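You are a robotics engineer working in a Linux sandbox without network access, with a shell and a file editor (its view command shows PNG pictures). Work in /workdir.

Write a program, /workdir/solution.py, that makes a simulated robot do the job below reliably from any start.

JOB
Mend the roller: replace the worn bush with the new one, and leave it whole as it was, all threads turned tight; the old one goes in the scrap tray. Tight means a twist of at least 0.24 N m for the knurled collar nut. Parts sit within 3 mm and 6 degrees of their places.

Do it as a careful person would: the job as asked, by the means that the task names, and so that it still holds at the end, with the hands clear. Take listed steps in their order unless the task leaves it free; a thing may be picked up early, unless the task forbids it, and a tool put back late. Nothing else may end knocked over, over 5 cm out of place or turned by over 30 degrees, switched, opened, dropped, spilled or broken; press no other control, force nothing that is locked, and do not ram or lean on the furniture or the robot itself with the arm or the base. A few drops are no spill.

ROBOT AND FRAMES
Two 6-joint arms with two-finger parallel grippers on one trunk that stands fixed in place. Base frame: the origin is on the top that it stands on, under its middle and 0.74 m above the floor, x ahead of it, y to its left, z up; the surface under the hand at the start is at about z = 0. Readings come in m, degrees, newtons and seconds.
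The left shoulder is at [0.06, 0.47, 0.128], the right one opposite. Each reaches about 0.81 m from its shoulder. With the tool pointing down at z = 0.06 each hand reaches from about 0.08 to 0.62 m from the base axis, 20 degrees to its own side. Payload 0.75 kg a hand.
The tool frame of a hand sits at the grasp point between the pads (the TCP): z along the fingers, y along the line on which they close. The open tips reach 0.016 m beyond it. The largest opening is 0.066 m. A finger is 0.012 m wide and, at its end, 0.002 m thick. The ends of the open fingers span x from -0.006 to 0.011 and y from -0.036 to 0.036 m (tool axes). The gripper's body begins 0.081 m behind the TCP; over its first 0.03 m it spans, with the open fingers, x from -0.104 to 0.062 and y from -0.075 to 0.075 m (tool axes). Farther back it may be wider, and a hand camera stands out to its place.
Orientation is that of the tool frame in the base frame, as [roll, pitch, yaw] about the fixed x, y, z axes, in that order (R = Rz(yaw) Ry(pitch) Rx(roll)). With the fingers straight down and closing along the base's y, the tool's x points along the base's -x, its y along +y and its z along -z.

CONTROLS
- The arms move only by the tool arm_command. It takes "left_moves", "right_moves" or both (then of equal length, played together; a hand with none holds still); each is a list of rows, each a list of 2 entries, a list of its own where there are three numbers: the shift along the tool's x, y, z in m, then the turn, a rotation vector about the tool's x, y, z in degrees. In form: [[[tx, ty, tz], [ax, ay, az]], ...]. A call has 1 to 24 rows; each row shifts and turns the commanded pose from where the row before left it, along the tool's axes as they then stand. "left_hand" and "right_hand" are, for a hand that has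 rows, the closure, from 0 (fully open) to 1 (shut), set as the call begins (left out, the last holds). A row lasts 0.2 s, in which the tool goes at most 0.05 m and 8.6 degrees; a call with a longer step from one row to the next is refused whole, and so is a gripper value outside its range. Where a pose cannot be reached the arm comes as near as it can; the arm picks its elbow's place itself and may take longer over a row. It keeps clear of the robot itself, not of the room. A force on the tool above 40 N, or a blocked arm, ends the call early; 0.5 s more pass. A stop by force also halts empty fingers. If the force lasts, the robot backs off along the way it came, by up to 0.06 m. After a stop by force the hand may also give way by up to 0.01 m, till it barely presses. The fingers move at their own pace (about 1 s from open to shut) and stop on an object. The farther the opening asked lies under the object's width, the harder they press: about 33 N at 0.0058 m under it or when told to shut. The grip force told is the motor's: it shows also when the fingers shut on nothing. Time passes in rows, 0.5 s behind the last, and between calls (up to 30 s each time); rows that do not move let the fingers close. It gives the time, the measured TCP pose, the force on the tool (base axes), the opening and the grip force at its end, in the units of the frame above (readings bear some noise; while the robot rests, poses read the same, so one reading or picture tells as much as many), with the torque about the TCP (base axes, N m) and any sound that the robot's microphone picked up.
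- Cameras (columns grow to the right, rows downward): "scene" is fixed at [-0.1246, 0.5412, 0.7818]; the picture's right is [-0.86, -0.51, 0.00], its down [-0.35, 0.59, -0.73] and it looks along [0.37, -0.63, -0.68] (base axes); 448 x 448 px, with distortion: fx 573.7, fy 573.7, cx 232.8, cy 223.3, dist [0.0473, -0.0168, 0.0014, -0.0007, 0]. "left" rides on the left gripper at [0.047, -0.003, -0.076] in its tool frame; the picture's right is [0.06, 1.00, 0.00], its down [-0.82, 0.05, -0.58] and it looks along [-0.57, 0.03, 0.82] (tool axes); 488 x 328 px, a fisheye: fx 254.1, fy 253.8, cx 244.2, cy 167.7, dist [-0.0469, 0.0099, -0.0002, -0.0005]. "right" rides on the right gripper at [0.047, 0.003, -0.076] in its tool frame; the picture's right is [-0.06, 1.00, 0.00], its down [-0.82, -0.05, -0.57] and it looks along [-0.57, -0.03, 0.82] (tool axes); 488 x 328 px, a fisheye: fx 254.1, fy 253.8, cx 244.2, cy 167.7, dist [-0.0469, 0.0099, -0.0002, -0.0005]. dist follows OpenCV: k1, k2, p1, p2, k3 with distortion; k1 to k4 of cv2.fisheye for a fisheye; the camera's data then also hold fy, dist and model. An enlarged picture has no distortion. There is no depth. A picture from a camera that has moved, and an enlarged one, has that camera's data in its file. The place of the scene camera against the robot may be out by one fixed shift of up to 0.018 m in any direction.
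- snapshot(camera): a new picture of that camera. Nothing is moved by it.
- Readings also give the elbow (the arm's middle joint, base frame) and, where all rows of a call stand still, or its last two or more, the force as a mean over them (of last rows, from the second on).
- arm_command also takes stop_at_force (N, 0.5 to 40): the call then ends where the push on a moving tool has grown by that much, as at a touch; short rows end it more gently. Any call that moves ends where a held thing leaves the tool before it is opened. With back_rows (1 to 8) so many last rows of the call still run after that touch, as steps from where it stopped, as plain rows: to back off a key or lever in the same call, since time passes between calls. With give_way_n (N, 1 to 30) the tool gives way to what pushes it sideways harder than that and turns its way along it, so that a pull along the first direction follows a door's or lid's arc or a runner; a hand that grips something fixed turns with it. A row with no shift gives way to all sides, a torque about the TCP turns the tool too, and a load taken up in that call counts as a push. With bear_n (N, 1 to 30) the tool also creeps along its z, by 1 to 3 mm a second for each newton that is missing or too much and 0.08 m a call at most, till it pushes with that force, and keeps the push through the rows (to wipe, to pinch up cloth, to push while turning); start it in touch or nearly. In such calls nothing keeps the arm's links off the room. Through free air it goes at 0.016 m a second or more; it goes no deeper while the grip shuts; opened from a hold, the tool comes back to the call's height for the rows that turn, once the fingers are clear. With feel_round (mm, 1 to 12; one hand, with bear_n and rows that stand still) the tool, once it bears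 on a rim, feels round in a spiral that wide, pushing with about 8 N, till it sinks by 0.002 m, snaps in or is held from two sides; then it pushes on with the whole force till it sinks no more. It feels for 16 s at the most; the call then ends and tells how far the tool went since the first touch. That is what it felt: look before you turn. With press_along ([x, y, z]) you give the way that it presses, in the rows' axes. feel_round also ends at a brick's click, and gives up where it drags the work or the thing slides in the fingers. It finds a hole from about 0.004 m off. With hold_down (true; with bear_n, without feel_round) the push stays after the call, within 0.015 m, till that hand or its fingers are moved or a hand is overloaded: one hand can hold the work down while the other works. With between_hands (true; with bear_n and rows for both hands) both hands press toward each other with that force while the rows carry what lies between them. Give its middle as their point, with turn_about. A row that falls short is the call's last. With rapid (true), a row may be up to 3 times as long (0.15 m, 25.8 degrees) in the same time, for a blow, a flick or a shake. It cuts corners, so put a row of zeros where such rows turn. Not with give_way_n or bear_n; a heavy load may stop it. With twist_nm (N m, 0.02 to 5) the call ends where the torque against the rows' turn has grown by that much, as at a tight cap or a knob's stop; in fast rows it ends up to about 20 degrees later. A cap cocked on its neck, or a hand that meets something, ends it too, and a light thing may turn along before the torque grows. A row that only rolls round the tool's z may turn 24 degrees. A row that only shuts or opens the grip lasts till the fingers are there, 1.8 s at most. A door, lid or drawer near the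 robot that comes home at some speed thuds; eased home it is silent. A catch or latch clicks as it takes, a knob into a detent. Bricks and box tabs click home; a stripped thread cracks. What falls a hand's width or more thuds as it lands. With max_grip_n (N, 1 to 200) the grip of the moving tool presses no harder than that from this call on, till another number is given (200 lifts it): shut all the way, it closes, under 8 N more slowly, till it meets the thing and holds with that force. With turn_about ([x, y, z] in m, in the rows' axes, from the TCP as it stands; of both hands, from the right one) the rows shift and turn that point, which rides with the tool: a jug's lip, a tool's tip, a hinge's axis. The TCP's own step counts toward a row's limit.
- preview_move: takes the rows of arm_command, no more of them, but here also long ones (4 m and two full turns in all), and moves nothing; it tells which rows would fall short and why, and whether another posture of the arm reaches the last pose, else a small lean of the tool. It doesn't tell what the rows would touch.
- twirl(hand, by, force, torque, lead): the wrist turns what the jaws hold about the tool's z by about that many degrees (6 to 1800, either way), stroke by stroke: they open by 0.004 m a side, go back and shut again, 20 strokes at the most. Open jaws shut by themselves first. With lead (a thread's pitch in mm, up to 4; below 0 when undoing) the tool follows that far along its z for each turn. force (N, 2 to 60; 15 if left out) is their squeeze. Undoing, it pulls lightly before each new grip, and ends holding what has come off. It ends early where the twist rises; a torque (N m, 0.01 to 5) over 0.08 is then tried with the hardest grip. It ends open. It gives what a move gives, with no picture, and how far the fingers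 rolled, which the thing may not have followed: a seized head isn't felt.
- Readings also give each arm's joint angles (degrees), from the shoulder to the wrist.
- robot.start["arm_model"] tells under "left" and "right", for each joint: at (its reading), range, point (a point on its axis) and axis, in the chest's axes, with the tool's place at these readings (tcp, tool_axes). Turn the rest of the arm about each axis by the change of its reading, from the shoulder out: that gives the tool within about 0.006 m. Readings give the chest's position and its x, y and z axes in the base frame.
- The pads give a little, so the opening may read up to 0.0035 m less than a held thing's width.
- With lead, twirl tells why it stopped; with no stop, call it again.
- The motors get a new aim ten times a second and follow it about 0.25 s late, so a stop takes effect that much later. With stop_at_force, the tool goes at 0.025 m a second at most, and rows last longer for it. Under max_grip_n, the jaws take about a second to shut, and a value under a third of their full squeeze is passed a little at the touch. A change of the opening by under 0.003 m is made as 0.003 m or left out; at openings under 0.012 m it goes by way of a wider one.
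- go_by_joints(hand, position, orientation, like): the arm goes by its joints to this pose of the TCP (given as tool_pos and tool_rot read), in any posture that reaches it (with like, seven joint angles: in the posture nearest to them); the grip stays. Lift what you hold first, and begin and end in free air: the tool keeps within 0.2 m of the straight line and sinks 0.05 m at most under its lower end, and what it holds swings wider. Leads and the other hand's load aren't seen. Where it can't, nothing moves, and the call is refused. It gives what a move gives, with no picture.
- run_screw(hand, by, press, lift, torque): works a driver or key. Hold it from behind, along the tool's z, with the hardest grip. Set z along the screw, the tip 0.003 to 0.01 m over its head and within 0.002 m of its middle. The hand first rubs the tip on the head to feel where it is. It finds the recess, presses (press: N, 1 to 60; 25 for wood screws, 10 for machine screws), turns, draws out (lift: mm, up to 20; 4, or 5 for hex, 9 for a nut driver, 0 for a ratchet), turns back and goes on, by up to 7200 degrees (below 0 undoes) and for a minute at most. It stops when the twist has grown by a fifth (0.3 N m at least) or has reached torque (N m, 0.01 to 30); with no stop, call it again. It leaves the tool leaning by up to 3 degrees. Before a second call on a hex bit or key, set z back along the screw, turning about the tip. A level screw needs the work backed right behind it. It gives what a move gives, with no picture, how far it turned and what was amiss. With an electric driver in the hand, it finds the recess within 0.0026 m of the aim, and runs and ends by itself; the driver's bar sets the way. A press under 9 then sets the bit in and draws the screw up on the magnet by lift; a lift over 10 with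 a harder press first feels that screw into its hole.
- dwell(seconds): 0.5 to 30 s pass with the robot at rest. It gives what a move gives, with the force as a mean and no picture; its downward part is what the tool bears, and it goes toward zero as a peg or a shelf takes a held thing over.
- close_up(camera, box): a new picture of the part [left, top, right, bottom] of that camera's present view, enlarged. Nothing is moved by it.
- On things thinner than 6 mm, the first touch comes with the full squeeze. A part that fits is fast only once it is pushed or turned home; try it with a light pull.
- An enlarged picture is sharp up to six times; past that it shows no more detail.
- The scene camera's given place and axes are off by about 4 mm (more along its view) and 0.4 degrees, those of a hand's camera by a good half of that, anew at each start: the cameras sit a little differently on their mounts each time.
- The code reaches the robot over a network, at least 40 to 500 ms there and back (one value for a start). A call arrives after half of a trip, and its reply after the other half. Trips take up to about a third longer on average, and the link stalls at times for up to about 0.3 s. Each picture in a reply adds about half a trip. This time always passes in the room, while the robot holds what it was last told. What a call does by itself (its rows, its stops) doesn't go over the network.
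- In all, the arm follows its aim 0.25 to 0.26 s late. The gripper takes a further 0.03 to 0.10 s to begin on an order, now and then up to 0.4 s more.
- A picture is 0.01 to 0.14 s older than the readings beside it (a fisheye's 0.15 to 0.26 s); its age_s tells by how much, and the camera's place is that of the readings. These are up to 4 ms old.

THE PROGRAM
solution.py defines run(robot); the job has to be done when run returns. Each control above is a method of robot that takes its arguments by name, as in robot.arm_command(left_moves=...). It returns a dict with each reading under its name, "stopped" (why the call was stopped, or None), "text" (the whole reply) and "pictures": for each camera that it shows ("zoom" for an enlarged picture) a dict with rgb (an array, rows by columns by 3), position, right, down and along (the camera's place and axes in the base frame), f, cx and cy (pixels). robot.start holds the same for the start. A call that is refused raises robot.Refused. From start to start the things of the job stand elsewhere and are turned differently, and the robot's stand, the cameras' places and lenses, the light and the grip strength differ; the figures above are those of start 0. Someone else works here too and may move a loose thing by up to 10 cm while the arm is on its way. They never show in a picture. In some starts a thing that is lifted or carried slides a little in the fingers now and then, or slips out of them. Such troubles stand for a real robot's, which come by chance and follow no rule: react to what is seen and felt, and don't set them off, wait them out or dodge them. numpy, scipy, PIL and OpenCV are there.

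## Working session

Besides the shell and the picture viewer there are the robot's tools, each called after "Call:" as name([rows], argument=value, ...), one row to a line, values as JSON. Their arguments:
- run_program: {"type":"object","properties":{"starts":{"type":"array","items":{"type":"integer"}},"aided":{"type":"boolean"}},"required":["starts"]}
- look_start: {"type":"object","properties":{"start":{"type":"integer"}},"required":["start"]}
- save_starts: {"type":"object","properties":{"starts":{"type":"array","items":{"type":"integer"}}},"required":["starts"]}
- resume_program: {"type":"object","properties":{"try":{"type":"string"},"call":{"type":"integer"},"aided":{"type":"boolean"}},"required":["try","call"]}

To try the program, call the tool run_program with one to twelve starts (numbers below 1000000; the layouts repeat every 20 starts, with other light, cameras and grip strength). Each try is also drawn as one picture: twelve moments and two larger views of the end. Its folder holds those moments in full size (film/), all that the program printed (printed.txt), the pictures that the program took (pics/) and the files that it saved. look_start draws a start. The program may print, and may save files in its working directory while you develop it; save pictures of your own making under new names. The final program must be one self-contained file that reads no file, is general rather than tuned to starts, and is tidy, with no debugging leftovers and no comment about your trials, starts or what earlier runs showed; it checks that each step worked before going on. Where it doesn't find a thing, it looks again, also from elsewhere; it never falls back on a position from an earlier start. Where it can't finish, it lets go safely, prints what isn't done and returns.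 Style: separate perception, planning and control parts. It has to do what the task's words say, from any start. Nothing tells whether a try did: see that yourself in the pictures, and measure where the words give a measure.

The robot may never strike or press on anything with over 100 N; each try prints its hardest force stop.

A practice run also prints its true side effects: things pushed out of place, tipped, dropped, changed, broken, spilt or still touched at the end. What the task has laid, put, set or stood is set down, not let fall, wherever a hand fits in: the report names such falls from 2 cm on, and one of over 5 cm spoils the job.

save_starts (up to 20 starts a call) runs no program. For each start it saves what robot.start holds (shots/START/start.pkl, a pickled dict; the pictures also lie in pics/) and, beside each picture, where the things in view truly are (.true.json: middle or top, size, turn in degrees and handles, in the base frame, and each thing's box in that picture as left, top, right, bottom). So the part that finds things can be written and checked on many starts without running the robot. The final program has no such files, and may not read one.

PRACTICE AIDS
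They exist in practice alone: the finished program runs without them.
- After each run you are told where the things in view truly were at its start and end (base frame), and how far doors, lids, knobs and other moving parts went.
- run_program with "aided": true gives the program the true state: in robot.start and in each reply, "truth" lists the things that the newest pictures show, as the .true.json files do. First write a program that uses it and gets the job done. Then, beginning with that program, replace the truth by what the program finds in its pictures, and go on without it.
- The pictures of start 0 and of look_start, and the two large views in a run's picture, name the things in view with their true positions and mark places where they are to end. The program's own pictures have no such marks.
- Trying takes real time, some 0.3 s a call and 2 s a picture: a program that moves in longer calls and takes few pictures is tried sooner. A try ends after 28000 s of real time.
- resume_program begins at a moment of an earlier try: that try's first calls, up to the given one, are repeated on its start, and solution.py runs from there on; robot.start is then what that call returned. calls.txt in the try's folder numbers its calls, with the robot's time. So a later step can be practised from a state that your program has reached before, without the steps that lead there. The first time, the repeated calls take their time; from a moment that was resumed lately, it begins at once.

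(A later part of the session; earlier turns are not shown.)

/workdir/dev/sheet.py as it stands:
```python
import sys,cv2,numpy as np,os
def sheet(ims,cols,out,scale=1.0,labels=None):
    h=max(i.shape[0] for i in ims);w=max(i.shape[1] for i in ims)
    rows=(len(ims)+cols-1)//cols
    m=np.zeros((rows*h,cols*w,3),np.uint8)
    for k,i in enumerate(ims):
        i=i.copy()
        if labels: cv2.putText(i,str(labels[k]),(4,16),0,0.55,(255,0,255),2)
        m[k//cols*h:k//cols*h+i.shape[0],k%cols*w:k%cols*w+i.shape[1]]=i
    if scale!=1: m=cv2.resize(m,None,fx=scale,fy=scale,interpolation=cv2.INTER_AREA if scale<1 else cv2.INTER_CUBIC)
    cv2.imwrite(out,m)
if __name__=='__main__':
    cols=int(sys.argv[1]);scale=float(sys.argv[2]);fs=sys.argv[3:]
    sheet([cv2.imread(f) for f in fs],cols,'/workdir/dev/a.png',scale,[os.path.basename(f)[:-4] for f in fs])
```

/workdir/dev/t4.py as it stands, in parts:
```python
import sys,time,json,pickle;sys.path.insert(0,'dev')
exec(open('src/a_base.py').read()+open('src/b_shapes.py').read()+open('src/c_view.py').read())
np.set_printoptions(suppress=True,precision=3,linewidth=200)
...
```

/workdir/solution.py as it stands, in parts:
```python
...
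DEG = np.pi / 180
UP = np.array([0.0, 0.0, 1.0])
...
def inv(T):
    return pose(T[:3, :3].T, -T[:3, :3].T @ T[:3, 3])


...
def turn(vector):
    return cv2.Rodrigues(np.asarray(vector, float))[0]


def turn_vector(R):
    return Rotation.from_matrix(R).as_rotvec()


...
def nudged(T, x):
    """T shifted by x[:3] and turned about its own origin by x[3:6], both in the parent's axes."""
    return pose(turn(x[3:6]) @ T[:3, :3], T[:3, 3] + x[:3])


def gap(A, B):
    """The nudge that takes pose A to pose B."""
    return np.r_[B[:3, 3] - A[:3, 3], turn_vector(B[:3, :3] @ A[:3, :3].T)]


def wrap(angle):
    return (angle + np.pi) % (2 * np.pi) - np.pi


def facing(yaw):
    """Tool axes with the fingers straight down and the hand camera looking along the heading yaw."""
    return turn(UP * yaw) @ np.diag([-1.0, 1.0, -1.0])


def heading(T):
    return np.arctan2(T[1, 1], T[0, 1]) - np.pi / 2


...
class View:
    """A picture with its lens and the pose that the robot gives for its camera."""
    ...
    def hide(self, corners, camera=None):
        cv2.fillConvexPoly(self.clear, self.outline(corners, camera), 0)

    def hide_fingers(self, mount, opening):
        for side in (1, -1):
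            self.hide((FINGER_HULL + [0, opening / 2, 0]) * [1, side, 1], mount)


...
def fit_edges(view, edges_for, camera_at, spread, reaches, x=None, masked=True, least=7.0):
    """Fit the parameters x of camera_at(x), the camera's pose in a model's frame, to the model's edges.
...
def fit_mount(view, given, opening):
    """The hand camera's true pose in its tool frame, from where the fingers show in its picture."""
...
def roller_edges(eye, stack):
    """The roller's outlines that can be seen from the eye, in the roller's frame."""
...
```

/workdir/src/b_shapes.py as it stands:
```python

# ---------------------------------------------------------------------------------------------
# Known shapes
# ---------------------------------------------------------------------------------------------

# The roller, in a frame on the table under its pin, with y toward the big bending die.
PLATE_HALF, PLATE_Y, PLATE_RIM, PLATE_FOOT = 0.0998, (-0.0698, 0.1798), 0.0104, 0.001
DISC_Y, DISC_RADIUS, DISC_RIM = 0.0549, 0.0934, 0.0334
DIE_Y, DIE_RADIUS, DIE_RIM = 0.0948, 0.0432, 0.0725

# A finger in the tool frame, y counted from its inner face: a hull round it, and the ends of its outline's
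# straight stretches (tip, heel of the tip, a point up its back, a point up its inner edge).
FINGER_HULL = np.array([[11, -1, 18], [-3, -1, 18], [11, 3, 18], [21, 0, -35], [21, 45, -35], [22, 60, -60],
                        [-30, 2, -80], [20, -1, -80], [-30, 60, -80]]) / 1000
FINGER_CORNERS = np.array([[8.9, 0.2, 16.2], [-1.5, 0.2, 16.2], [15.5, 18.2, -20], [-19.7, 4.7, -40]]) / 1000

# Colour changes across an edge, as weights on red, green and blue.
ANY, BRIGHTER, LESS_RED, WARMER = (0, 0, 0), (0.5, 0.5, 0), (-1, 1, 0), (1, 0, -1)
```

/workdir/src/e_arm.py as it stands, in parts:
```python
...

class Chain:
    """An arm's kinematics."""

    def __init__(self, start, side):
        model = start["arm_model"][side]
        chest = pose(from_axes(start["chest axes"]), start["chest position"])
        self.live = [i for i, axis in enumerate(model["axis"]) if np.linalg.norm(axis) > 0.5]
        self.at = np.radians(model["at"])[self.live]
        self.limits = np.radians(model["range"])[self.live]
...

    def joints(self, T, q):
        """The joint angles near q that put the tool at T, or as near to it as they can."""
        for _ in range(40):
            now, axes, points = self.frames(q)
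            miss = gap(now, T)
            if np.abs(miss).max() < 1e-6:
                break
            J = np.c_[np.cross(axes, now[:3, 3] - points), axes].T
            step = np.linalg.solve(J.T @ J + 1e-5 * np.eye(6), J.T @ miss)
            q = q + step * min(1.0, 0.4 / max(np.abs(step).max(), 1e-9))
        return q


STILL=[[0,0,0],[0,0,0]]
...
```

```bash
cd /workdir && python3 - <<'E'
s=open('src/e_arm.py').read()
s=s[:s.index('STILL=')]
s=s.replace('''    def joints(self, T, q):
        """The joint angles near q that put the tool at T, or as near to it as they can."""
''','''    def joints(self, T, q):
        """The joint angles near q that put the tool at T, or as near to it as they can."""
''')
s+='''class Calibration:
    """Where a hand truly is at given joint readings, learned from its sightings of the roller.

    A Kalman filter holds joint offsets, a shift of the arm's base, a nudge of the camera's mount,
    and a local error that fades with the distance from the last sighting.
    """

    LOCAL = np.r_[[0.001] * 3, [0.25 * DEG] * 3]
    SPREAD = np.r_[[3 * DEG] * 6, 0.012, 0.012, 0.004, [0.5 * DEG] * 3, [0.0003] * 3, [0.15 * DEG] * 3, LOCAL]

    def __init__(self, chain, mount):
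        self.chain, self.mount = chain, mount
        self.x, self.cover = np.zeros(24), np.diag(self.SPREAD**2)
        self.sighted_at = None

    def fade(self, q):
        if self.sighted_at is None:
            return 0.0
        return np.exp(-np.linalg.norm((q - self.sighted_at) * [2.5, 2.5, 2.5, 1, 1, 0.6]))

    def base(self, x):
        shoulder = pose(p=self.chain.points[1])
        return nudged(shoulder, x[6:12]) @ inv(shoulder)

    def tool(self, q, x=None):
        x = self.x if x is None else x
        return nudged(self.base(x) @ self.chain.tool(q + x[:6]), x[18:] * self.fade(q))

    def eye(self, x=None):
        """The camera's pose in the tool frame."""
        return nudged(self.mount, (self.x if x is None else x)[12:18])

    def camera(self, q, x=None):
        return self.tool(q, x) @ self.eye(x)

    def joints(self, T, q):
        for _ in range(2):
            plain = inv(self.base(self.x)) @ nudged(T, -self.x[18:] * self.fade(q))
            q = self.chain.joints(plain, q + self.x[:6]) - self.x[:6]
        return q

    def expect(self, q):
        """Move the filter on to q; gives the camera's pose and how it hangs on the parameters."""
        keep = np.r_[np.ones(18), np.full(6, 0.97 * self.fade(q))]
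        self.x, self.sighted_at = self.x * keep, q
        self.cover = self.cover * np.outer(keep, keep) + np.diag((1 - keep**2) * self.SPREAD**2)
        camera = self.camera(q)
        return camera, np.array([gap(camera, self.camera(q, self.x + 1e-6 * e)) / 1e-6 for e in np.eye(24)]).T

    def learn(self, q, slopes, camera, cover):
        """Take in that the camera is at this pose, with this remaining covariance."""
        before = slopes @ self.cover @ slopes.T
        gain = self.cover @ slopes.T @ np.linalg.inv(before)
        for _ in range(4):
            self.x = self.x + gain @ gap(self.camera(q), camera)
        self.cover = self.cover - gain @ (before - cover) @ gain.T


class Arm:
    """Moves one hand to true poses, making up for the play that friction gives each joint."""

    def __init__(self, robot, side):
        self.robot, self.side = robot, side
        self.chain = Chain(robot.start, side)
        self.take(robot.start)
        self.aim = self.q
        self.play = np.ones(6)
        self.doubt = np.tile(np.diag([(0.4 * DEG) ** 2, 0.3**2]), (6, 1, 1))
        self.given_mount = inv(self.read) @ View(robot.start["pictures"][side]).given
        self.calibration = Calibration(self.chain, self.given_mount)

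    def take(self, reply):
        self.reply = reply
        reading = lambda name: np.array(reply[f"{self.side}_{name}"], float)
        self.read = pose(Rotation.from_euler("xyz", reading("tool_rot"), degrees=True).as_matrix(), reading("tool_pos"))
        self.q = self.chain.joints(self.read, np.radians(reading("joint angles"))[self.chain.live])
        self.opening, self.force = float(reading("opening")), reading("wrist_force")

    @property
    def pose(self):
        return self.calibration.tool(self.q)

    def band(self, q):
        """How far each joint usually trails its aim."""
        reach = np.linalg.norm((self.chain.tool(q)[:3, 3] - self.chain.points[1])[:2])
        return np.array([0.18, 0.2 + 2.0 * reach, 0.42, 0.2, 0.26, 0.2]) * DEG

    def send(self, aims, grip=None, **options):
        """Play joint aims as rows; tells whether all of them ran."""
        poses = [self.chain.tool(q) for q in [self.aim] + aims]
        steps = [inv(a) @ b for a, b in zip(poses, poses[1:])]
        options[f"{self.side}_moves"] = [[D[:3, 3].tolist(), (turn_vector(D[:3, :3]) / DEG).tolist()] for D in steps]
        if grip is not None:
            options[f"{self.side}_hand"] = float(np.clip(1 - grip / WIDEST, 0, 1))
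        self.take(self.robot.arm_command(**options))
        self.aim = aims[-1]
        if self.reply["stopped"]:
            self.forget_aim()
        return not self.reply["stopped"]

    def forget_aim(self):
        self.aim = self.q
        self.doubt[:, 0, 0] += (0.5 * DEG) ** 2

    def route(self, T, pace):
        """Joint angles along the straight way to T, with the wrist turning the way that its range allows."""
        start = self.pose
        bearing = lambda p: np.arctan2(*(p[:3, 3] - self.chain.points[1])[1::-1])
        spin = wrap(heading(T) - heading(start))
        roll = self.q[5] + spin - wrap(bearing(T) - bearing(start))
        if abs(roll) > 180 * DEG:
            spin -= 2 * np.pi * np.sign(roll)
        rest = gap(pose(turn(UP * spin) @ start[:3, :3], start[:3, 3]), T)
        count = int(np.ceil(max(np.linalg.norm(rest[:3]) / pace, (abs(spin) + np.linalg.norm(rest[3:])) / (6.5 * DEG), 1)))
        way = [self.q]
        for t in np.arange(1, count + 1) / count:
            way.append(self.calibration.joints(nudged(pose(turn(UP * spin * t) @ start[:3, :3], start[:3, 3]), rest * t), way[-1]))
        return way

    def follow(self, way, free=True, **options):
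        """Lead each joint along the way by its play, and learn that play from where the joint ends."""
        band = self.band(way[-1])
        lead, sense, aims = self.aim - way[0], np.zeros(6), []
        for before, q in zip(way, way[1:]):
            moving = np.abs(q - before) > 0.05 * DEG / (len(way) - 1)
            sense = np.where(moving, np.sign(q - before), sense)
            lead = np.where(moving, sense * self.play * self.band(q), lead)
            if not aims:
                aims.append(before + np.where(moving, 0.8 * lead, lead))
            aims.append(q + lead)
        rest = way[-1] + np.where(sense == 0, lead, 0.3 * lead)
        if not self.send(aims + [aims[-1]] * 2 + [rest], **options):
            return False
        self.doubt[:, 0, 0] += (0.05 * DEG + 0.03 * np.abs(way[-1] - way[0]).max()) ** 2
        self.doubt[:, 1, 1] += 0.03**2
        if free:
            slope = np.c_[np.abs(sense), sense * band]
            spread = np.einsum("jab,jb->ja", self.doubt, slope)
            gain = spread / (np.sum(slope * spread, 1) + (0.05 * DEG) ** 2)[:, None]
            self.doubt -= gain[:, :, None] * spread[:, None, :]
            shift, growth = gain.T * (way[-1] - self.q)
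            self.aim, self.play = self.aim - shift, np.clip(self.play + growth, 0.3, 2.0)
        return True

    def go(self, T, pace=0.03, **options):
        """One straight move to T; tells whether it ran to its end."""
        while True:
            way = self.route(T, pace)
            if not self.follow(way[:21], **options):
                return False
            if len(way) <= 21:
                return True

    def miss(self, T):
        error = gap(self.pose, T)
        return np.linalg.norm(error[:3]) + 0.04 * np.linalg.norm(error[3:])

    def settle(self, T, within=0.001, tries=6, **options):
        """Go to T and correct till the hand is that near to it."""
        for _ in range(tries):
            if self.miss(T) < within:
                break
            self.go(T, **options)
        return self.miss(T) < 2 * within

    def grip(self, opening, rows=1, **options):
        self.send([self.aim] * rows, opening, **options)
'''
open('src/e_arm.py','w').write(s)
s=open('src/b_shapes.py').read()
s=s.replace("# A finger in","WIDEST = 0.066\n\n# A finger in")
open('src/b_shapes.py','w').write(s)
E
cat > dev/common.py <<'E'
import pickle
np.set_printoptions(suppress=True,precision=2,linewidth=200)
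LOG=[]
def look(arm,roller,stack,tag='',held=None,first=False):
    pic=arm.robot.snapshot(camera=arm.side)['pictures'][arm.side];v=View(pic);cal=arm.calibration
    q=arm.chain.joints(v.given@inv(arm.given_mount),arm.q)
    if first: cal.mount,sh=fit_mount(v,arm.given_mount,arm.opening)
    v.hide_fingers(cal.eye(),arm.opening)
    if held is not None: v.hide(held,cal.eye())
    cam,H=cal.expect(q);Lc=np.linalg.cholesky(H@cal.cover@H.T)
    fit=fit_edges(v,lambda eye:roller_edges(eye,stack),lambda x:inv(roller)@nudged(cam,Lc@x),np.ones(6),(30,20,14,8,5,3,2) if first else (12,8,5,3,2))
    if fit.share>0.45 and fit.count>25: cal.learn(q,H,nudged(cam,Lc@fit.x),Lc@np.linalg.inv(fit.weight)@Lc.T)
    v.camera=cal.camera(q);g=gap(cam@inv(cal.eye()),cal.tool(q))
    print(tag,'fix',g[:3]*1000,g[3:]/DEG,round(fit.share,2),fit.count,'open',arm.opening,'at',(inv(roller)@cal.tool(q))[:3,3]*1000)
    LOG.append(dict(tag=tag,pic=pic,camera=v.camera,tool=cal.tool(q),eye=cal.eye(),opening=arm.opening,truth=arm.reply.get('truth'),roller=roller))
    pickle.dump(LOG,open('log.pkl','wb'))
    return v
def around(r,lo,hi):
    a=np.arange(12)*np.pi/6
    return np.array([[r*np.cos(t),r*np.sin(t),z] for t in a for z in (lo,hi)])
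E
cat > dev/x5.py <<'E'
def run(robot):
    L=Arm(robot,'left');R=Arm(robot,'right')
    tr=[t for t in robot.start['truth'] if t['name']=='steel sleeve'][0]['centre'];roller=pose(p=[*tr[:2],0]);pin=roller[:3,3]
    for a in (L,R): a.go(pose(facing(0),[*a.read[:2,3],0.33]))
    R.go(pose(facing(0),[0.25,-0.4,0.33]))
    ST=[(.025,.08),(.018,.105),(.009,.121)]
    at=lambda d,yaw=0:pose(facing(yaw*DEG),pin+d)
    def settle(T,within=0.001):
        e=[]
        for k in range(8):
            e.append(L.miss(T)*1000)
            if L.miss(T)<within: break
            L.go(T)
        print('   settle',np.array(e),'play',L.play)
    L.go(at([-0.02,0.05,0.33]));L.go(at([-0.02,0.05,0.26]));look(L,roller,ST,'a',first=True)
    L.go(at([0,0,0.2],-70));look(L,roller,ST,'b')
    L.go(at([0,0,0.2],0));look(L,roller,ST,'c')
    settle(at([0,0,0.16]));look(L,roller,ST,'d')
    L.grip(0.04)
    settle(at([0.003,0,0.124]));look(L,roller,ST,'e');settle(at([0.003,0,0.124]))
    L.grip(0,max_grip_n=20);look(L,roller,ST,'cap gripped');print(L.reply['text'][:330])
    for z in (.127,.130,.135,.14,.16):
        L.go(at([0.003,0,z]),pace=0.004,free=False);print(z,L.pose[:3,3],L.force,L.opening,L.reply['stopped'])
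    look(L,roller,ST,'cap lifted',around(.01,0,.02))
    spots=[np.array([0.11,y,0]) for y in (0.30,0.22,0.14)]+[np.array([0.03,0.2,0])]
    def park(k,z,tag,held):
        L.go(pose(facing(0),spots[k]+[0,0,0.18]));settle(pose(facing(0),spots[k]+[0,0,z+0.03]),0.002);look(L,roller,ST,tag+' over',held)
        L.go(pose(facing(0),spots[k]+[0,0,z+0.004]),pace=0.008);print(L.pose[:3,3],L.force)
        L.go(pose(facing(0),spots[k]+[0,0,z-0.002]),pace=0.003,free=False);print(L.pose[:3,3],L.force)
        L.grip(0.066);look(L,roller,ST,tag+' down')
        L.go(pose(facing(0),spots[k]+[0,0,z+0.05]));look(L,roller,ST,tag+' left');L.go(pose(facing(0),spots[k]+[0,0,0.18]))
    park(0,0.019,'cap',around(.01,0,.02))
    L.go(at([0,0,0.18]));settle(at([0,0,0.14]));look(L,roller,ST,'nut above')
    settle(at([0,0,0.1075]));look(L,roller,ST,'nut around');settle(at([0,0,0.1075]))
    r=robot.twirl(hand='left',by=-1800,force=25,torque=1.0,lead=-1.5);L.take(r);L.forget_aim();print(r['text'])
    look(L,roller,ST,'nut undone',around(.02,0,.02))
    L.go(at([0,0,0.16]),pace=0.005,free=False);look(L,roller,ST,'nut lifted',around(.02,0,.02))
    print(L.reply['truth'])
E
cat src/[abce]_*.py dev/common.py dev/x5.py > solution.py
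```

```text
(no output)
```

Call:
run_program(starts=[0], aided=true)

```text
start 0: the program ran to its end; ended at 155 s after 57 calls; force stops 0; side effects: none; picture: runs/010_start0/film.png
truly, at the start (base frame, m): new bush middle [0.161, 0.047, 0.022], turned -64.0 degrees; steel sleeve middle [0.29, 0.15, 0.058], turned -90.0 degrees; thrust collar middle [0.29, 0.15, 0.084], turned -90.0 degrees; knurled collar nut middle [0.29, 0.15, 0.097], turned -90.0 degrees; grease nipple cap middle [0.29, 0.15, 0.113], turned -90.0 degrees; scrap tray top [0.31, -0.2, 0.004], turned -93.0 degrees; scrap tray middle [0.31, -0.2, 0.018], turned -93.0 degrees; roller leaflet middle [0.515, 0.05, 0.133], turned -90.0 degrees
truly, at the end (base frame, m): new bush middle [0.161, 0.047, 0.022], turned -64.0 degrees; steel sleeve middle [0.29, 0.15, 0.058], turned -90.0 degrees; thrust collar middle [0.29, 0.15, 0.084], turned -90.0 degrees; knurled collar nut middle [0.29, 0.15, 0.1], turned 9.0 degrees; grease nipple cap middle [0.107, 0.299, 0.008], turned -90.0 degrees; scrap tray top [0.31, -0.2, 0.004], turned -93.0 degrees; roller leaflet middle [0.515, 0.05, 0.133], turned -90.0 degrees; scrap tray middle [0.31, -0.2, 0.018], turned -93.0 degrees
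 [36.    1.18  1.19  1.77  0.59] play [0.85 0.98 1.06 0.34 1.07 0.65]
nut above fix [ 0.34 -0.08 -0.04] [-0.02 -0.03 -0.01] 0.82 126 open 0.066 at [  0.46   0.17 140.64]
   settle [33.02  1.46  0.96] play [0.85 0.96 1.06 0.33 1.06 0.65]
nut around fix [0.1  0.41 0.25] [ 0.01  0.02 -0.01] 0.75 84 open 0.066 at [ -0.46  -0.24 108.25]
   settle [1.06 1.44 1.34 0.67] play [0.72 0.99 1.06 0.32 1.07 0.65]
time: 149.7
left_tool_pos: [0.2922, 0.1591, 0.1101]
left_tool_rot: [176.9, 2.3, -78.1]
left_wrist_force: [-2.0, 2.9, -1.6]
left_mean force: [-1.72, 1.87, -1.3]
left_torque: [-0.06, -0.06, 0.0]
left_opening: 0.0545
left_finger_force: 0.0
left_joint angles: [52.3, 11.4, 0.0, 98.3, 1.9, 73.7, 153.7]
left_elbow: [0.1318, 0.3771, 0.4099]
right_tool_pos: [0.2474, -0.4077, 0.3304]
right_tool_rot: [177.9, 0.7, -179.7]
right_wrist_force: [-0.2, 0.4, 0.5]
right_mean force: [0.02, -0.17, -0.16]
right_torque: [0.01, 0.02, -0.01]
right_opening: 0.066
right_finger_force: 0.0
right_joint angles: [16.6, -27.6, 0.0, 96.4, 1.9, 110.0, 16.9]
right_elbow: [-0.023, -0.4949, 0.4212]
chest position: [0.0001, -0.0, 0.1281]
chest axes: [[1.0, 0.0, 0.0], [0.0, 1.0, 0.0], [0.0, 0.0, 1.0]]
fingers rolled: -820.0
strokes: 6
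nut undone fix [-0.55  1.   -0.2 ] [-0.01 -0.13  0.13] 0.85 119 open 0.0545 at [  0.02   0.32 109.65]
nut lifted fix [ 0.01 -0.34  0.34] [ 0.    0.02 -0.05] 0.89 101 open 0.0545 at [  0.16  -1.21 158.79]
[{'name': 'new bush', 'centre': [0.161, 0.047, 0.022], 'size': [0.04, 0.04, 0.044], 'yaw': -64.0, 'tilt': 0, 'foot_top_z': [0.0, 0.044]}, {'name': 'steel sleeve', 'centre': [0.29, 0.15, 0.058], 'size': [0.049, 0.048, 0.04], 'yaw': -90.0, 'tilt': 0, 'foot_top_z': [0.038, 0.078]}, {'name': 'thrust collar', 'centre': [0.29, 0.15, 0.084], 'size': [0.042, 0.042, 0.01], 'yaw': -90.0, 'tilt': 0, 'foot_top_z': [0.079, 0.089]}, {'name': 'knurled collar nut', 'centre': [0.29, 0.15, 0.1], 'size': [0.036, 0.036, 0.016], 'yaw': 9.0, 'tilt': 0, 'foot_top_z': [0.092, 0.108]}, {'name': 'grease nipple cap', 'centre': [0.107, 0.299, 0.008], 'size': [0.018, 0.018, 0.016], 'yaw': -90.0, 'tilt': 0, 'foot_top_z': [0.0, 0.016]}, {'name': 'scrap tray', 'top': [0.31, -0.2, 0.004], 'size': [0.134, 0.104], 'yaw': -93.0}, {'name': 'roller leaflet', 'centre': [0.515, 0.05, 0.133], 'size': [0.42, 0.193, 0.265], 'yaw': -90.0, 'tilt': 0, 'foot_top_z': [0.0, 0.265]}, {'name': 'scrap tray', 'centre': [0.31, -0.2, 0.018], 'size': [0.14, 0.11, 0.035], 'yaw': -93.0, 'tilt': 0, 'foot_top_z': [0.0, 0.035]}]
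```

```bash
cd /workdir && grep -v "^right\|^chest\|^\[{" runs/010_start0/printed.txt | head -52; cat runs/010_start0/calls.txt | tail -8; ls runs/010_start0/pics/*left.png | tail -11 | xargs python3 dev/sheet.py 4 0.85
```

```text
a fix [ 0.16 -8.31  1.01] [-1.29 -3.36 -3.19] 0.83 208 open 0.066 at [-20.3   39.76 261.  ]
b fix [-1.31 -0.25 -0.88] [-0.04 -0.08 -0.03] 0.78 137 open 0.066 at [ -0.32   0.84 199.63]
c fix [0.62 0.95 0.04] [-0.11 -0.06 -0.01] 0.77 155 open 0.066 at [  1.26   0.9  199.63]
   settle [40.01  3.29  2.22  1.95  1.17  1.8   0.69] play [1.   1.09 0.92 0.42 0.99 0.8 ]
d fix [-0.2   0.09 -0.06] [-0.05 -0.01 -0.01] 0.8 137 open 0.066 at [ -0.02   0.33 160.49]
   settle [36.82  1.82  2.29  1.2   0.88] play [0.8  1.01 0.99 0.42 0.95 0.57]
e fix [-0.06 -0.14  0.01] [-0.03  0.03 -0.02] 0.84 99 open 0.0399 at [  2.4    0.3  124.16]
   settle [0.9] play [0.8  1.01 0.99 0.42 0.95 0.57]
cap gripped fix [ 0.05  0.04 -0.03] [-0.01  0.01 -0.02] 0.92 99 open 0.0172 at [  2.44  -0.02 124.33]
time: 39.0
left_tool_pos: [0.294, 0.1587, 0.1246]
left_tool_rot: [178.3, -3.3, -176.1]
left_wrist_force: [-1.8, 2.1, 0.2]
left_mean force: [-1.02, 1.96, -0.38]
left_torque: [0.01, -0.06, 0.02]
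left_opening: 0.0172
left_finger_force: 18.3
left_joint angles: [52.1, 10.6, 0.0, 96.4, 1.9, 76.2, 55.4]
left_elbow: [0.13, 0.38, 0.4119]
0.127 [0.29 0.15 0.13] [ 0.3 -1.5 -1.1] 0.0172 None
0.13 [0.29 0.15 0.13] [-1.  -0.5 -1. ] 0.0172 None
0.135 [0.29 0.15 0.13] [ 1.3 -1.1  0. ] 0.0172 None
0.14 [0.29 0.15 0.14] [ 0.3 -1.1  0.4] 0.0172 None
0.16 [0.29 0.15 0.16] [ 1.5 -1.4 -0.2] 0.0172 None
cap lifted fix [0.1  0.23 0.09] [-0.01  0.   -0.03] 0.91 106 open 0.0172 at [  2.36   0.49 159.3 ]
   settle [132.75   1.52] play [0.8  1.01 0.99 0.42 0.95 0.57]
cap over fix [-4.17 -3.86 -0.64] [-0.16  0.1  -0.09] 0.86 42 open 0.0172 at [-183.59  146.82   47.53]
[0.11 0.3  0.02] [-0.6  0.9 -0.2]
[0.11 0.3  0.02] [-2.5  3.3 12.5]
cap down fix [-0.35  0.35 -0.67] [-0.03  0.02 -0.04] 0.93 41 open 0.066 at [-180.73  148.27   17.55]
cap left fix [-0.3  -0.34  0.09] [-0.07  0.13  0.06] 0.86 76 open 0.066 at [-180.88  148.6    67.15]
   settle [36.    1.18  1.19  1.77  0.59] play [0.85 0.98 1.06 0.34 1.07 0.65]
nut above fix [ 0.34 -0.08 -0.04] [-0.02 -0.03 -0.01] 0.82 126 open 0.066 at [  0.46   0.17 140.64]
   settle [33.02  1.46  0.96] play [0.85 0.96 1.06 0.33 1.06 0.65]
nut around fix [0.1  0.41 0.25] [ 0.01  0.02 -0.01] 0.75 84 open 0.066 at [ -0.46  -0.24 108.25]
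   settle [1.06 1.44 1.34 0.67] play [0.72 0.99 1.06 0.32 1.07 0.65]
time: 149.7
left_tool_pos: [0.2922, 0.1591, 0.1101]
left_tool_rot: [176.9, 2.3, -78.1]
left_wrist_force: [-2.0, 2.9, -1.6]
left_mean force: [-1.72, 1.87, -1.3]
left_torque: [-0.06, -0.06, 0.0]
left_opening: 0.0545
left_finger_force: 0.0
left_joint angles: [52.3, 11.4, 0.0, 98.3, 1.9, 73.7, 153.7]
left_elbow: [0.1318, 0.3771, 0.4099]
fingers rolled: -820.0
strokes: 6
nut undone fix [-0.55  1.   -0.2 ] [-0.01 -0.13  0.13] 0.85 119 open 0.0545 at [  0.02   0.32 109.65]
nut lifted fix [ 0.01 -0.34  0.34] [ 0.    0.02 -0.05] 0.89 101 open 0.0545 at [  0.16  -1.21 158.79]
50 77.6 s snapshot
51 79.3 s arm_command
52 80.9 s arm_command
53 82.5 s arm_command
54 149.7 s twirl
55 149.8 s snapshot
56 154.5 s arm_command
57 154.6 s snapshot
```

View /workdir/dev/a.png

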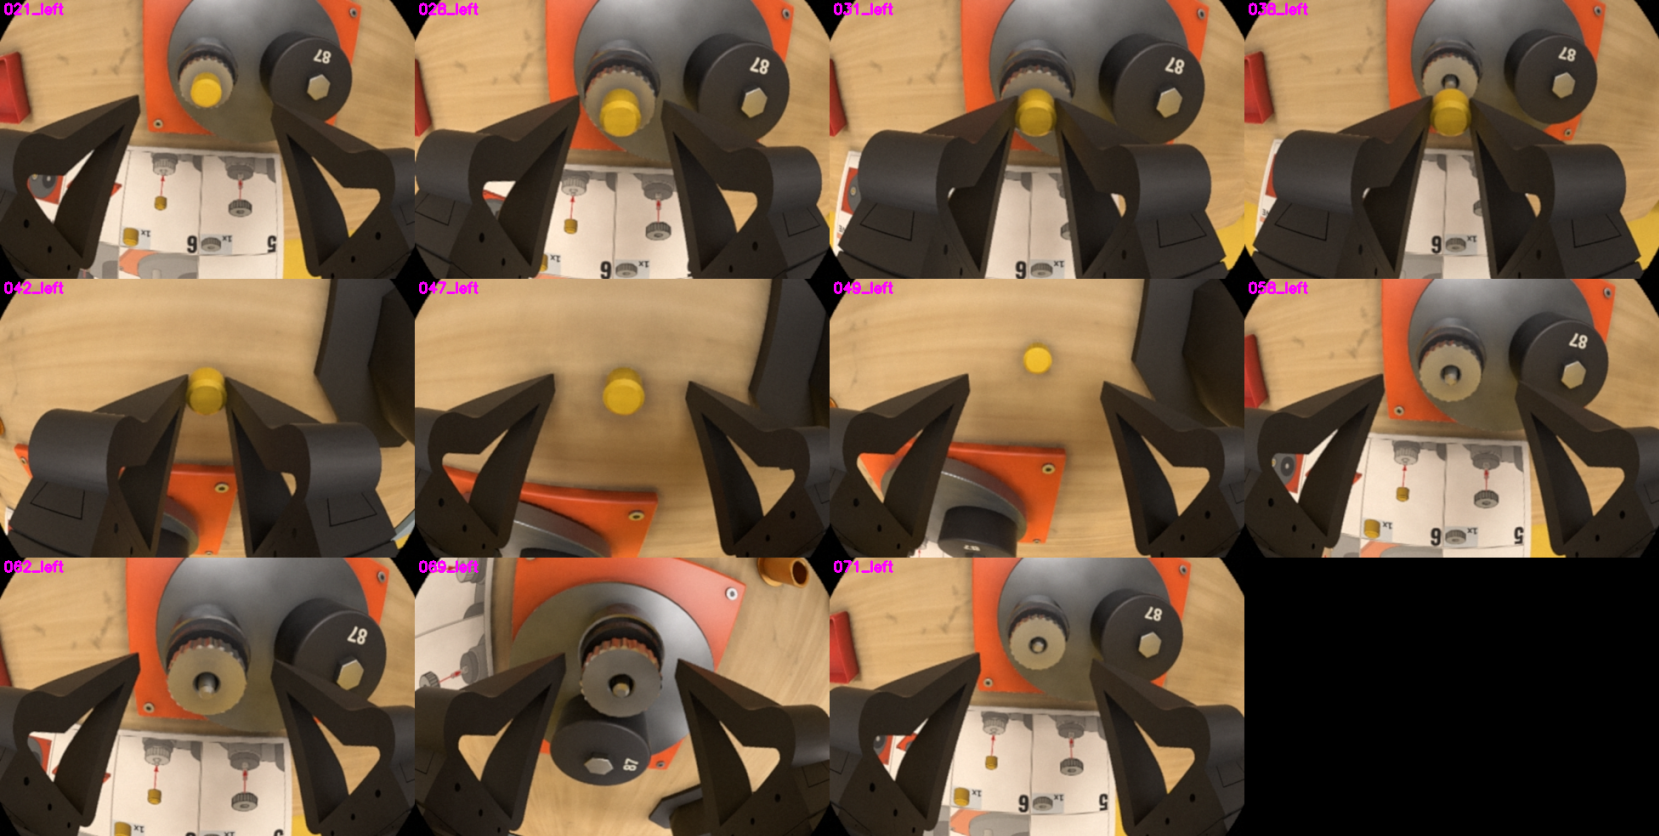

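```bash
cd /workdir && python3 - <<'E'
s=open('dev/x5.py').read()
s=s[:s.index("    r=robot.twirl")]
s=s.replace("print('   settle',np.array(e),'play',L.play)","pass").replace(";print(L.reply['text'][:330])","").replace("print(z,L.pose[:3,3],L.force,L.opening,L.reply['stopped'])","pass")
s=s.replace("spots=[np.array([0.11,y,0]) for y in (0.30,0.22,0.14)]+[np.array([0.03,0.2,0])]","spots=[np.array([*p,0]) for p in ((0.13,0.31),(0.13,0.22),(0.13,0.13),(0.04,0.25),(0.04,0.16))]")
s+='''    def tell(r): print([l for l in r['text'].split('\\n') if not l.startswith(('left_','right_','chest'))],L.opening,L.pose[:3,3]*1000,[(t['foot_top_z'],t['yaw']) for t in r.get('truth',[]) if 'nut' in t['name']])
    def zoom(tag,box=(160,10,330,170)):
        pic=robot.close_up(camera='left',box=list(box))['pictures']['zoom'];LOG.append(dict(LOG[-1],tag=tag+' zoom',pic=pic))
    for k in range(5):
        r=robot.twirl(hand='left',by=-1800,force=25,torque=1.0,lead=-1.5);L.take(r);L.forget_aim();tell(r)
        if L.opening<0.038: break
    look(L,roller,ST,'nut undone',around(.02,0,.02))
    def up(z=0.17):
        T=L.pose.copy();T[2,3]=z;L.go(T,pace=0.005,free=False)
    def both(tag,held=None):
        look(L,roller,ST,tag,held);zoom(tag)
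    up();both('nut lifted',around(.02,0,.02))
    park(1,0.0185,'nut',around(.02,0,.02))
    ST=[(.025,.08),(.021,.089),(.006,.115)]
    def take(tag,z,x=0.0):
        L.go(at([0,0,0.18]));settle(at([x,0,0.14]));both(tag+' above')
        settle(at([x,0,z]));look(L,roller,ST,tag+' around');settle(at([x,0,z]))
        L.grip(0,max_grip_n=25);look(L,roller,ST,tag+' gripped')
        up(0.19);both(tag+' lifted',around(.026,-0.01,.04))
    take('collar',0.0965,0.003);park(2,0.0175,'collar',around(.022,0,.02))
    ST=[(.025,.08),(.006,.115)]
    take('sleeve',0.068);park(3,0.03,'sleeve',around(.026,-0.01,.04))
    ST=[(.02,.04),(.015,.08),(.006,.115)]
    take('bush',0.068);park(4,0.034,'bush',around(.021,-0.01,.04))
    ST=[(.012,.08),(.006,.115)]
    L.go(at([0,0,0.18]));settle(at([0,0,0.14]));both('pin')
    settle(at([-0.04,0,0.12]));look(L,roller,ST,'pin');zoom('pin',(160,50,330,260))
    settle(at([-0.07,0,0.09]));look(L,roller,ST,'pin');zoom('pin',(160,120,330,327))
    L.go(at([-0.07,0,0.19]));L.go(at([-0.2,0.05,0.19]));look(L,roller,ST,'parked')
    robot.snapshot(camera='scene');pickle.dump(LOG,open('log.pkl','wb'))
'''
open('dev/x6.py','w').write(s)
E
cat src/[abce]_*.py dev/common.py dev/x6.py > solution.py
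```

```text
(no output)
```

Call:
run_program(starts=[0], aided=true)

```text
start 0: the program ran to its end; ended at 254 s after 169 calls; force stops 0; side effects: none; picture: runs/011_start0/film.png
truly, at the start (base frame, m): new bush middle [0.161, 0.047, 0.022], turned -64.0 degrees; steel sleeve middle [0.29, 0.15, 0.058], turned -90.0 degrees; thrust collar middle [0.29, 0.15, 0.084], turned -90.0 degrees; knurled collar nut middle [0.29, 0.15, 0.097], turned -90.0 degrees; grease nipple cap middle [0.29, 0.15, 0.113], turned -90.0 degrees; scrap tray top [0.31, -0.2, 0.004], turned -93.0 degrees; scrap tray middle [0.31, -0.2, 0.018], turned -93.0 degrees; roller leaflet middle [0.515, 0.05, 0.133], turned -90.0 degrees
truly, at the end (base frame, m): new bush middle [0.161, 0.047, 0.022], turned -64.0 degrees; steel sleeve middle [0.29, 0.15, 0.058], turned -105.0 degrees; thrust collar middle [0.291, 0.15, 0.084], turned -125.0 degrees; knurled collar nut middle [0.29, 0.15, 0.097], turned -19.0 degrees; grease nipple cap middle [0.128, 0.309, 0.008], turned -90.0 degrees; scrap tray top [0.31, -0.2, 0.004], turned -93.0 degrees; scrap tray middle [0.31, -0.2, 0.018], turned -93.0 degrees
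9 open 0.0657 at [ 3.63 -0.36 96.98]
collar gripped fix [-0.05 -0.08  0.06] [-0.02  0.02  0.01] 0.77 79 open 0.0413 at [ 3.62 -0.31 97.04]
collar lifted fix [ 0.22  0.08 -0.02] [ 0.   -0.01 -0.03] 0.91 79 open 0.0343 at [  1.02  -0.1  115.58]
collar over fix [-0.  0.  0.] [-0.  0. -0.] 0.0 0 open 0.0 at [-159.55  -21.58   46.6 ]
[0.13 0.13 0.02] [-0.9 -0.8  0.5]
[0.13 0.13 0.02] [ 0.3 -2.8  3. ]
collar down fix [-0.58 -0.17 -0.51] [0.07 0.12 0.06] 0.96 51 open 0.0657 at [-160.7   -21.37   15.96]
collar left fix [ 0.14 -0.25  0.05] [ 0.12 -0.01 -0.1 ] 0.78 76 open 0.066 at [-159.83  -19.61   69.99]
sleeve above fix [0.34 0.23 0.37] [-0.02 -0.08 -0.  ] 0.84 128 open 0.066 at [  0.09   0.03 139.88]
sleeve around fix [ 0.34 -0.08 -0.06] [-0.05  0.04 -0.01] 0.59 33 open 0.066 at [-0.07 -0.12 68.24]
sleeve gripped fix [ 0.06 -0.02 -0.05] [-0.02  0.02 -0.  ] 0.68 36 open 0.0488 at [-0.35 -0.25 68.36]
sleeve lifted fix [ 0.02  0.14 -0.28] [-0.01 -0.02 -0.03] 0.95 83 open 0.0353 at [ -1.63   0.03 118.  ]
sleeve over fix [-0.  0.  0.] [0. 0. 0.] 0.0 0 open 0.0 at [-250.01   99.84   60.53]
[0.04 0.25 0.04] [ 0.  -1.6  0.5]
[0.04 0.25 0.03] [0.4 1.7 2. ]
sleeve down fix [-0.72  0.43 -0.64] [0.01 0.23 0.07] 0.96 48 open 0.066 at [-251.24  100.08   28.12]
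sleeve left fix [-0.24  0.25  0.22] [-0.03  0.03 -0.06] 0.85 87 open 0.066 at [-252.99   99.71   80.3 ]
bush above fix [0.12 0.   0.24] [-0.01 -0.02 -0.04] 0.83 127 open 0.066 at [  0.72  -0.34 139.88]
bush around fix [ 0.07 -0.14  0.06] [-0.05  0.04  0.01] 0.46 31 open 0.066 at [ 0.36 -0.66 67.81]
bush gripped fix [ 0.07  0.08 -0.1 ] [-0.03  0.03 -0.01] 0.6 37 open 0.0475 at [-0.05  0.51 68.34]
bush lifted fix [-0.03  0.05  0.25] [ 0.01  0.01 -0.02] 0.97 84 open 0.0343 at [ -1.59   0.24 118.72]
bush over fix [-0.  0.  0.] [-0.  0. -0.] 0.0 0 open 0.0 at [-250.76   10.02   63.  ]
[0.04 0.16 0.04] [0.1 0.3 1.1]
[0.04 0.16 0.03] [ 0.6 -1.   1.1]
bush down fix [-0.2   0.01 -0.22] [-0.03  0.06  0.03] 0.98 58 open 0.0657 at [-250.67   10.81   30.27]
bush left fix [-0.26  0.22  0.18] [ 0.06 -0.04  0.02] 0.79 94 open 0.0657 at [-251.61   10.87   81.36]
pin fix [0.39 0.04 0.5 ] [ 0.01 -0.02 -0.01] 0.78 118 open 0.0657 at [  0.72  -0.01 139.95]
pin fix [ 0.52 -0.05 -0.14] [-0.05  0.02 -0.01] 0.75 134 open 0.0657 at [-39.99   0.36 119.74]
pin fix [-0.11 -0.21 -0.46] [ 0.05  0.08 -0.1 ] 0.67 105 open 0.0657 at [-69.86   0.01  90.25]
parked fix [-0.2  -0.23  0.22] [0.1  0.02 0.01] 0.74 134 open 0.0657 at [-198.67   50.56  193.58]
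```

```bash
cd /workdir && sed -n 11,26p runs/011_start0/printed.txt | cut -c1-400; grep twirl -B1 runs/011_start0/calls.txt
```

```text
cap down fix [-0.19 -0.19 -0.44] [ 0.03  0.   -0.05] 0.89 41 open 0.066 at [-160.64  159.01   17.57]
cap left fix [ 0.03 -0.07 -0.27] [-0.07  0.05  0.07] 0.91 82 open 0.066 at [-160.71  158.69   67.39]
nut above fix [0.21 0.09 0.09] [-0.02 -0.05 -0.01] 0.81 124 open 0.066 at [  0.27  -0.4  140.39]
nut around fix [ 0.12  0.02 -0.2 ] [-0.03  0.04 -0.  ] 0.84 92 open 0.066 at [  0.15  -0.39 107.25]
['time: 88.7', 'fingers rolled: -100.0', 'strokes: 2', 'stopped: the grip shut on nothing'] 0.037 [289.26 150.14 104.94] [([0.089, 0.105], 9.0)]
nut undone fix [-0.16 -0.86 -0.08] [0.02 0.13 0.02] 0.62 45 open 0.037 at [ -0.56  -0.19 104.73]
nut lifted fix [-0.03  0.42 -0.95] [0.11 0.02 0.1 ] 0.66 64 open 0.0182 at [ -0.34  -0.11 145.02]
nut over fix [-0.  0.  0.] [-0.  0. -0.] 0.0 0 open 0.0 at [-160.54   70.95   47.67]
[0.13 0.22 0.02] [-0.9  1.8  0.1]
[0.13 0.22 0.02] [0.5 0.2 0. ]
nut down fix [-0.  0.  0.] [ 0. -0.  0.] 0.73 24 open 0.0657 at [-159.81   68.35   16.51]
nut left fix [-1.11 -0.62  0.22] [-0.05  0.06 -0.08] 0.74 56 open 0.0657 at [-161.61   68.17   68.91]
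collar above fix [0.38 0.1  0.26] [ 0.01 -0.07  0.01] 0.8 119 open 0.0657 at [  3.83   0.15 140.9 ]
collar around fix [-0.01  0.11 -0.21] [-0.03  0.   -0.  ] 0.7 79 open 0.0657 at [ 3.63 -0.36 96.98]
collar gripped fix [-0.05 -0.08  0.06] [-0.02  0.02  0.01] 0.77 79 open 0.0413 at [ 3.62 -0.31 97.04]
collar lifted fix [ 0.22  0.08 -0.02] [ 0.   -0.01 -0.03] 0.91 79 open 0.0343 at [  1.02  -0.1  115.58]
47 73.4 s snapshot
48 88.7 s twirl
```

```bash
cd /workdir && python3 - <<'E'
s=open('dev/x6.py').read()
s=s.replace("0.1075","0.111").replace("if L.opening<0.038: break","if 'stopped' in r['text']: break").replace("    park(1,0.0185","    if L.opening<0.03 or L.opening>0.04: return\n    park(1,0.021")
s=s.replace("def look(","def look(").replace(";print(L.pose[:3,3],L.force)","")
open('dev/x6.py','w').write(s)
s=open('dev/common.py').read()
s=s.replace("print(tag,'fix',g[:3]*1000,g[3:]/DEG,","print(tag,'fix',(g[:3]*1000).round(1),").replace("(inv(roller)@cal.tool(q))[:3,3]*1000)","((inv(roller)@cal.tool(q))[:3,3]*1000).round(1))")
open('dev/common.py','w').write(s)
E
cat src/[abce]_*.py dev/common.py dev/x6.py > solution.py
```

```text
(no output)
```

Call:
run_program(starts=[0], aided=true)

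```text
start 0: the program ran to its end; ended at 385 s after 63 calls; force stops 0; side effects: none; picture: runs/012_start0/film.png
truly, at the start (base frame, m): new bush middle [0.161, 0.047, 0.022], turned -64.0 degrees; steel sleeve middle [0.29, 0.15, 0.058], turned -90.0 degrees; thrust collar middle [0.29, 0.15, 0.084], turned -90.0 degrees; knurled collar nut middle [0.29, 0.15, 0.097], turned -90.0 degrees; grease nipple cap middle [0.29, 0.15, 0.113], turned -90.0 degrees; scrap tray top [0.31, -0.2, 0.004], turned -93.0 degrees; scrap tray middle [0.31, -0.2, 0.018], turned -93.0 degrees; roller leaflet middle [0.515, 0.05, 0.133], turned -90.0 degrees
truly, at the end (base frame, m): new bush middle [0.161, 0.047, 0.022], turned -64.0 degrees; steel sleeve middle [0.29, 0.15, 0.058], turned -90.0 degrees; thrust collar middle [0.29, 0.15, 0.084], turned -90.0 degrees; knurled collar nut middle [0.29, 0.15, 0.106], turned 21.0 degrees; grease nipple cap middle [0.126, 0.309, 0.008], turned -90.0 degrees; scrap tray top [0.31, -0.2, 0.004], turned -93.0 degrees; roller leaflet middle [0.515, 0.05, 0.133], turned -90.0 degrees; scrap tray middle [0.31, -0.2, 0.018], turned -93.0 degrees
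a fix [ 0.  -7.9  1. ] 0.83 208 open 0.066 at [-20.   39.8 259.8]
b fix [-1.2 -0.6 -0.8] 0.78 138 open 0.066 at [ -0.7   1.2 199.8]
c fix [0.5 0.7 0.1] 0.75 151 open 0.066 at [  2.    1.9 199.8]
d fix [-0.   0.3  0.1] 0.83 141 open 0.066 at [  0.4  -0.1 159.9]
e fix [-0.  -0.  -0.2] 0.84 100 open 0.0399 at [  2.6  -0.6 124.4]
cap gripped fix [ 0.2 -0.1 -0.1] 0.89 96 open 0.0172 at [  2.5   0.1 124.6]
cap lifted fix [-0.  -0.1  0. ] 0.88 104 open 0.0172 at [  1.7   0.9 159.3]
cap over fix [-4.4 -3.7 -1.5] 0.84 48 open 0.0172 at [-163.   155.6   46.4]
cap down fix [-0.2 -0.1 -0.4] 1.0 46 open 0.066 at [-160.8  159.3   17.4]
cap left fix [-0.6 -0.2  0.4] 0.89 76 open 0.066 at [-162.3  160.    66.3]
nut above fix [ 0.4  0.  -0.1] 0.81 125 open 0.066 at [  0.1  -0.1 140. ]
nut around fix [ 0.1  0.1 -0.1] 0.82 94 open 0.066 at [  0.1  -0.3 110.7]
['time: 151.9', 'fingers rolled: -820.0', 'strokes: 6'] 0.0545 [289.97 150.33 113.59] [([0.092, 0.108], 9.0)]
['time: 217.7', 'fingers rolled: -720.0', 'strokes: 5'] 0.0545 [290.1  150.44 115.85] [([0.095, 0.111], 7.0)]
['time: 284.1', 'fingers rolled: -720.0', 'strokes: 5'] 0.0545 [289.73 150.09 119.36] [([0.098, 0.114], 4.0)]
['time: 349.3', 'fingers rolled: -720.0', 'strokes: 5'] 0.0541 [289.91 150.95 127.78] [([0.098, 0.114], 25.0)]
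['time: 381.2', 'fingers rolled: -61.0', 'strokes: 2', 'stopped: the grip shut on nothing'] 0.0 [281.7  147.2  130.03] [([0.098, 0.114], 21.0)]
nut undone fix [-0.2 -0.4  0.3] 0.85 105 open 0.0 at [ -8.4  -3.1 130.3]
nut lifted fix [0.3 0.2 0.1] 0.88 134 open 0.0 at [ -8.1  -1.9 166.9]
```

```bash
cd /workdir && ls runs/012_start0/pics/*.png | tail -3 | xargs python3 dev/sheet.py 3 1.0; grep twirl runs/012_start0/calls.txt
```

```text
55 151.9 s twirl
56 217.7 s twirl
57 284.1 s twirl
58 349.3 s twirl
59 381.2 s twirl
```

View /workdir/dev/a.png

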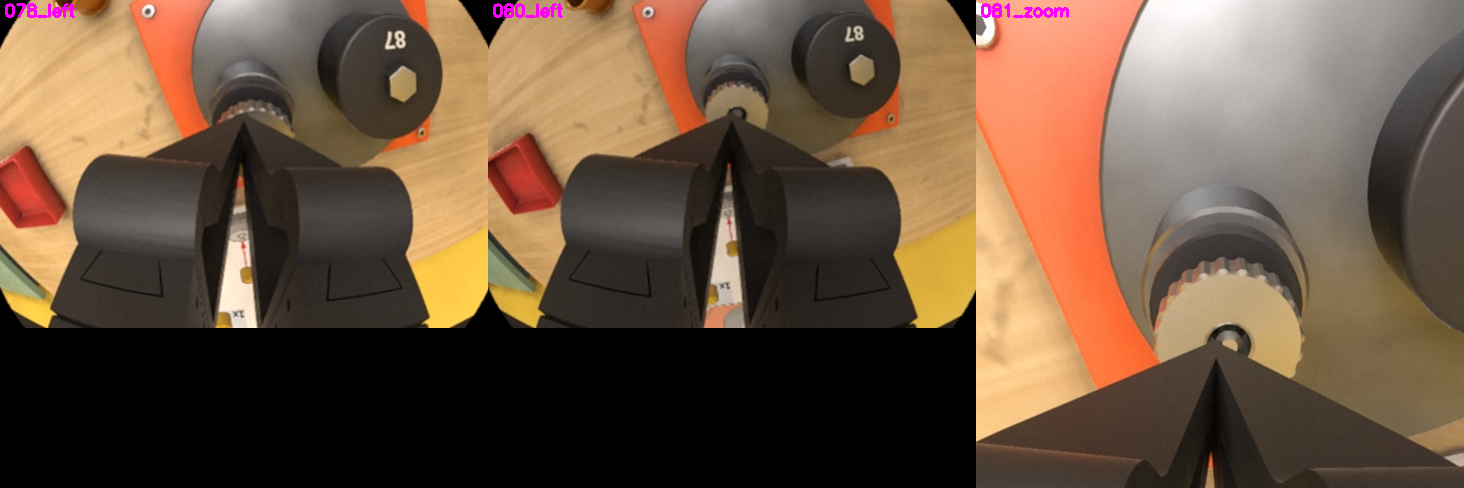

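```bash
cd /workdir && python3 - <<'E'
s=open('src/e_arm.py').read()
a=s.index("    def send(");b=s.index("    def forget_aim")
s=s[:a]+'''    def play_rows(self, rows, aim, grip=None, **options):
        """Send rows that end at the joint aim; tells whether all of them ran."""
        options[f"{self.side}_moves"] = rows
        if grip is not None:
            options[f"{self.side}_hand"] = float(np.clip(1 - grip / WIDEST, 0, 1))
        self.take(self.robot.arm_command(**options))
        self.aim = aim
        if self.reply["stopped"]:
            self.forget_aim()
        return not self.reply["stopped"]

    def send(self, aims, **options):
        poses = [self.chain.tool(q) for q in [self.aim] + aims]
        steps = [inv(a) @ b for a, b in zip(poses, poses[1:])]
        return self.play_rows([[D[:3, 3].tolist(), (turn_vector(D[:3, :3]) / DEG).tolist()] for D in steps], aims[-1], **options)

    def roll(self, angle, step=20 * DEG, **options):
        """Turn the wrist alone, anticlockwise as seen from above."""
        count = int(np.ceil(abs(angle) / step))
        rows = [[[0, 0, 0], [0, 0, -angle / count / DEG]]] * count
        return self.play_rows(rows + [STILL], self.aim + np.eye(6)[5] * angle, **options)

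'''+s[b:]
s=s.replace("self.send([self.aim] * rows, opening, **options)","self.play_rows([STILL] * rows, self.aim, opening, **options)")
s=s.replace("class Chain:","STILL = [[0, 0, 0], [0, 0, 0]]\n\n\nclass Chain:")
open('src/e_arm.py','w').write(s)
s=open('dev/x6.py').read()
a=s.index("    for k in range(5):\n        r=robot.twirl");b=s.index("    look(L,roller,ST,'nut undone'")
s=s[:a]+'''    z=0.110;L.grip(0.048);L.roll(-150*DEG)
    for k in range(12):
        settle(at([0,0,z],-150));L.grip(0,max_grip_n=200);z0=L.pose[2,3];o=L.opening
        L.roll(240*DEG);z1=L.pose[2,3];f1=L.force;z+=0.001
        T=L.pose.copy();T[2,3]+=0.004;L.go(T,free=False);z2=L.pose[2,3]
        print(k,'z',np.array([z0,z1,z2])*1000,o,L.opening,f1,L.force,[(t['foot_top_z'],t['yaw']) for t in L.reply.get('truth',[]) if 'nut' in t['name']])
        if z2-z1>0.0028: break
        L.grip(0.048);L.roll(-240*DEG)
'''+s[b:]
open('dev/x6.py','w').write(s)
E
cat src/[abce]_*.py dev/common.py dev/x6.py > solution.py
```

```text
(no output)
```

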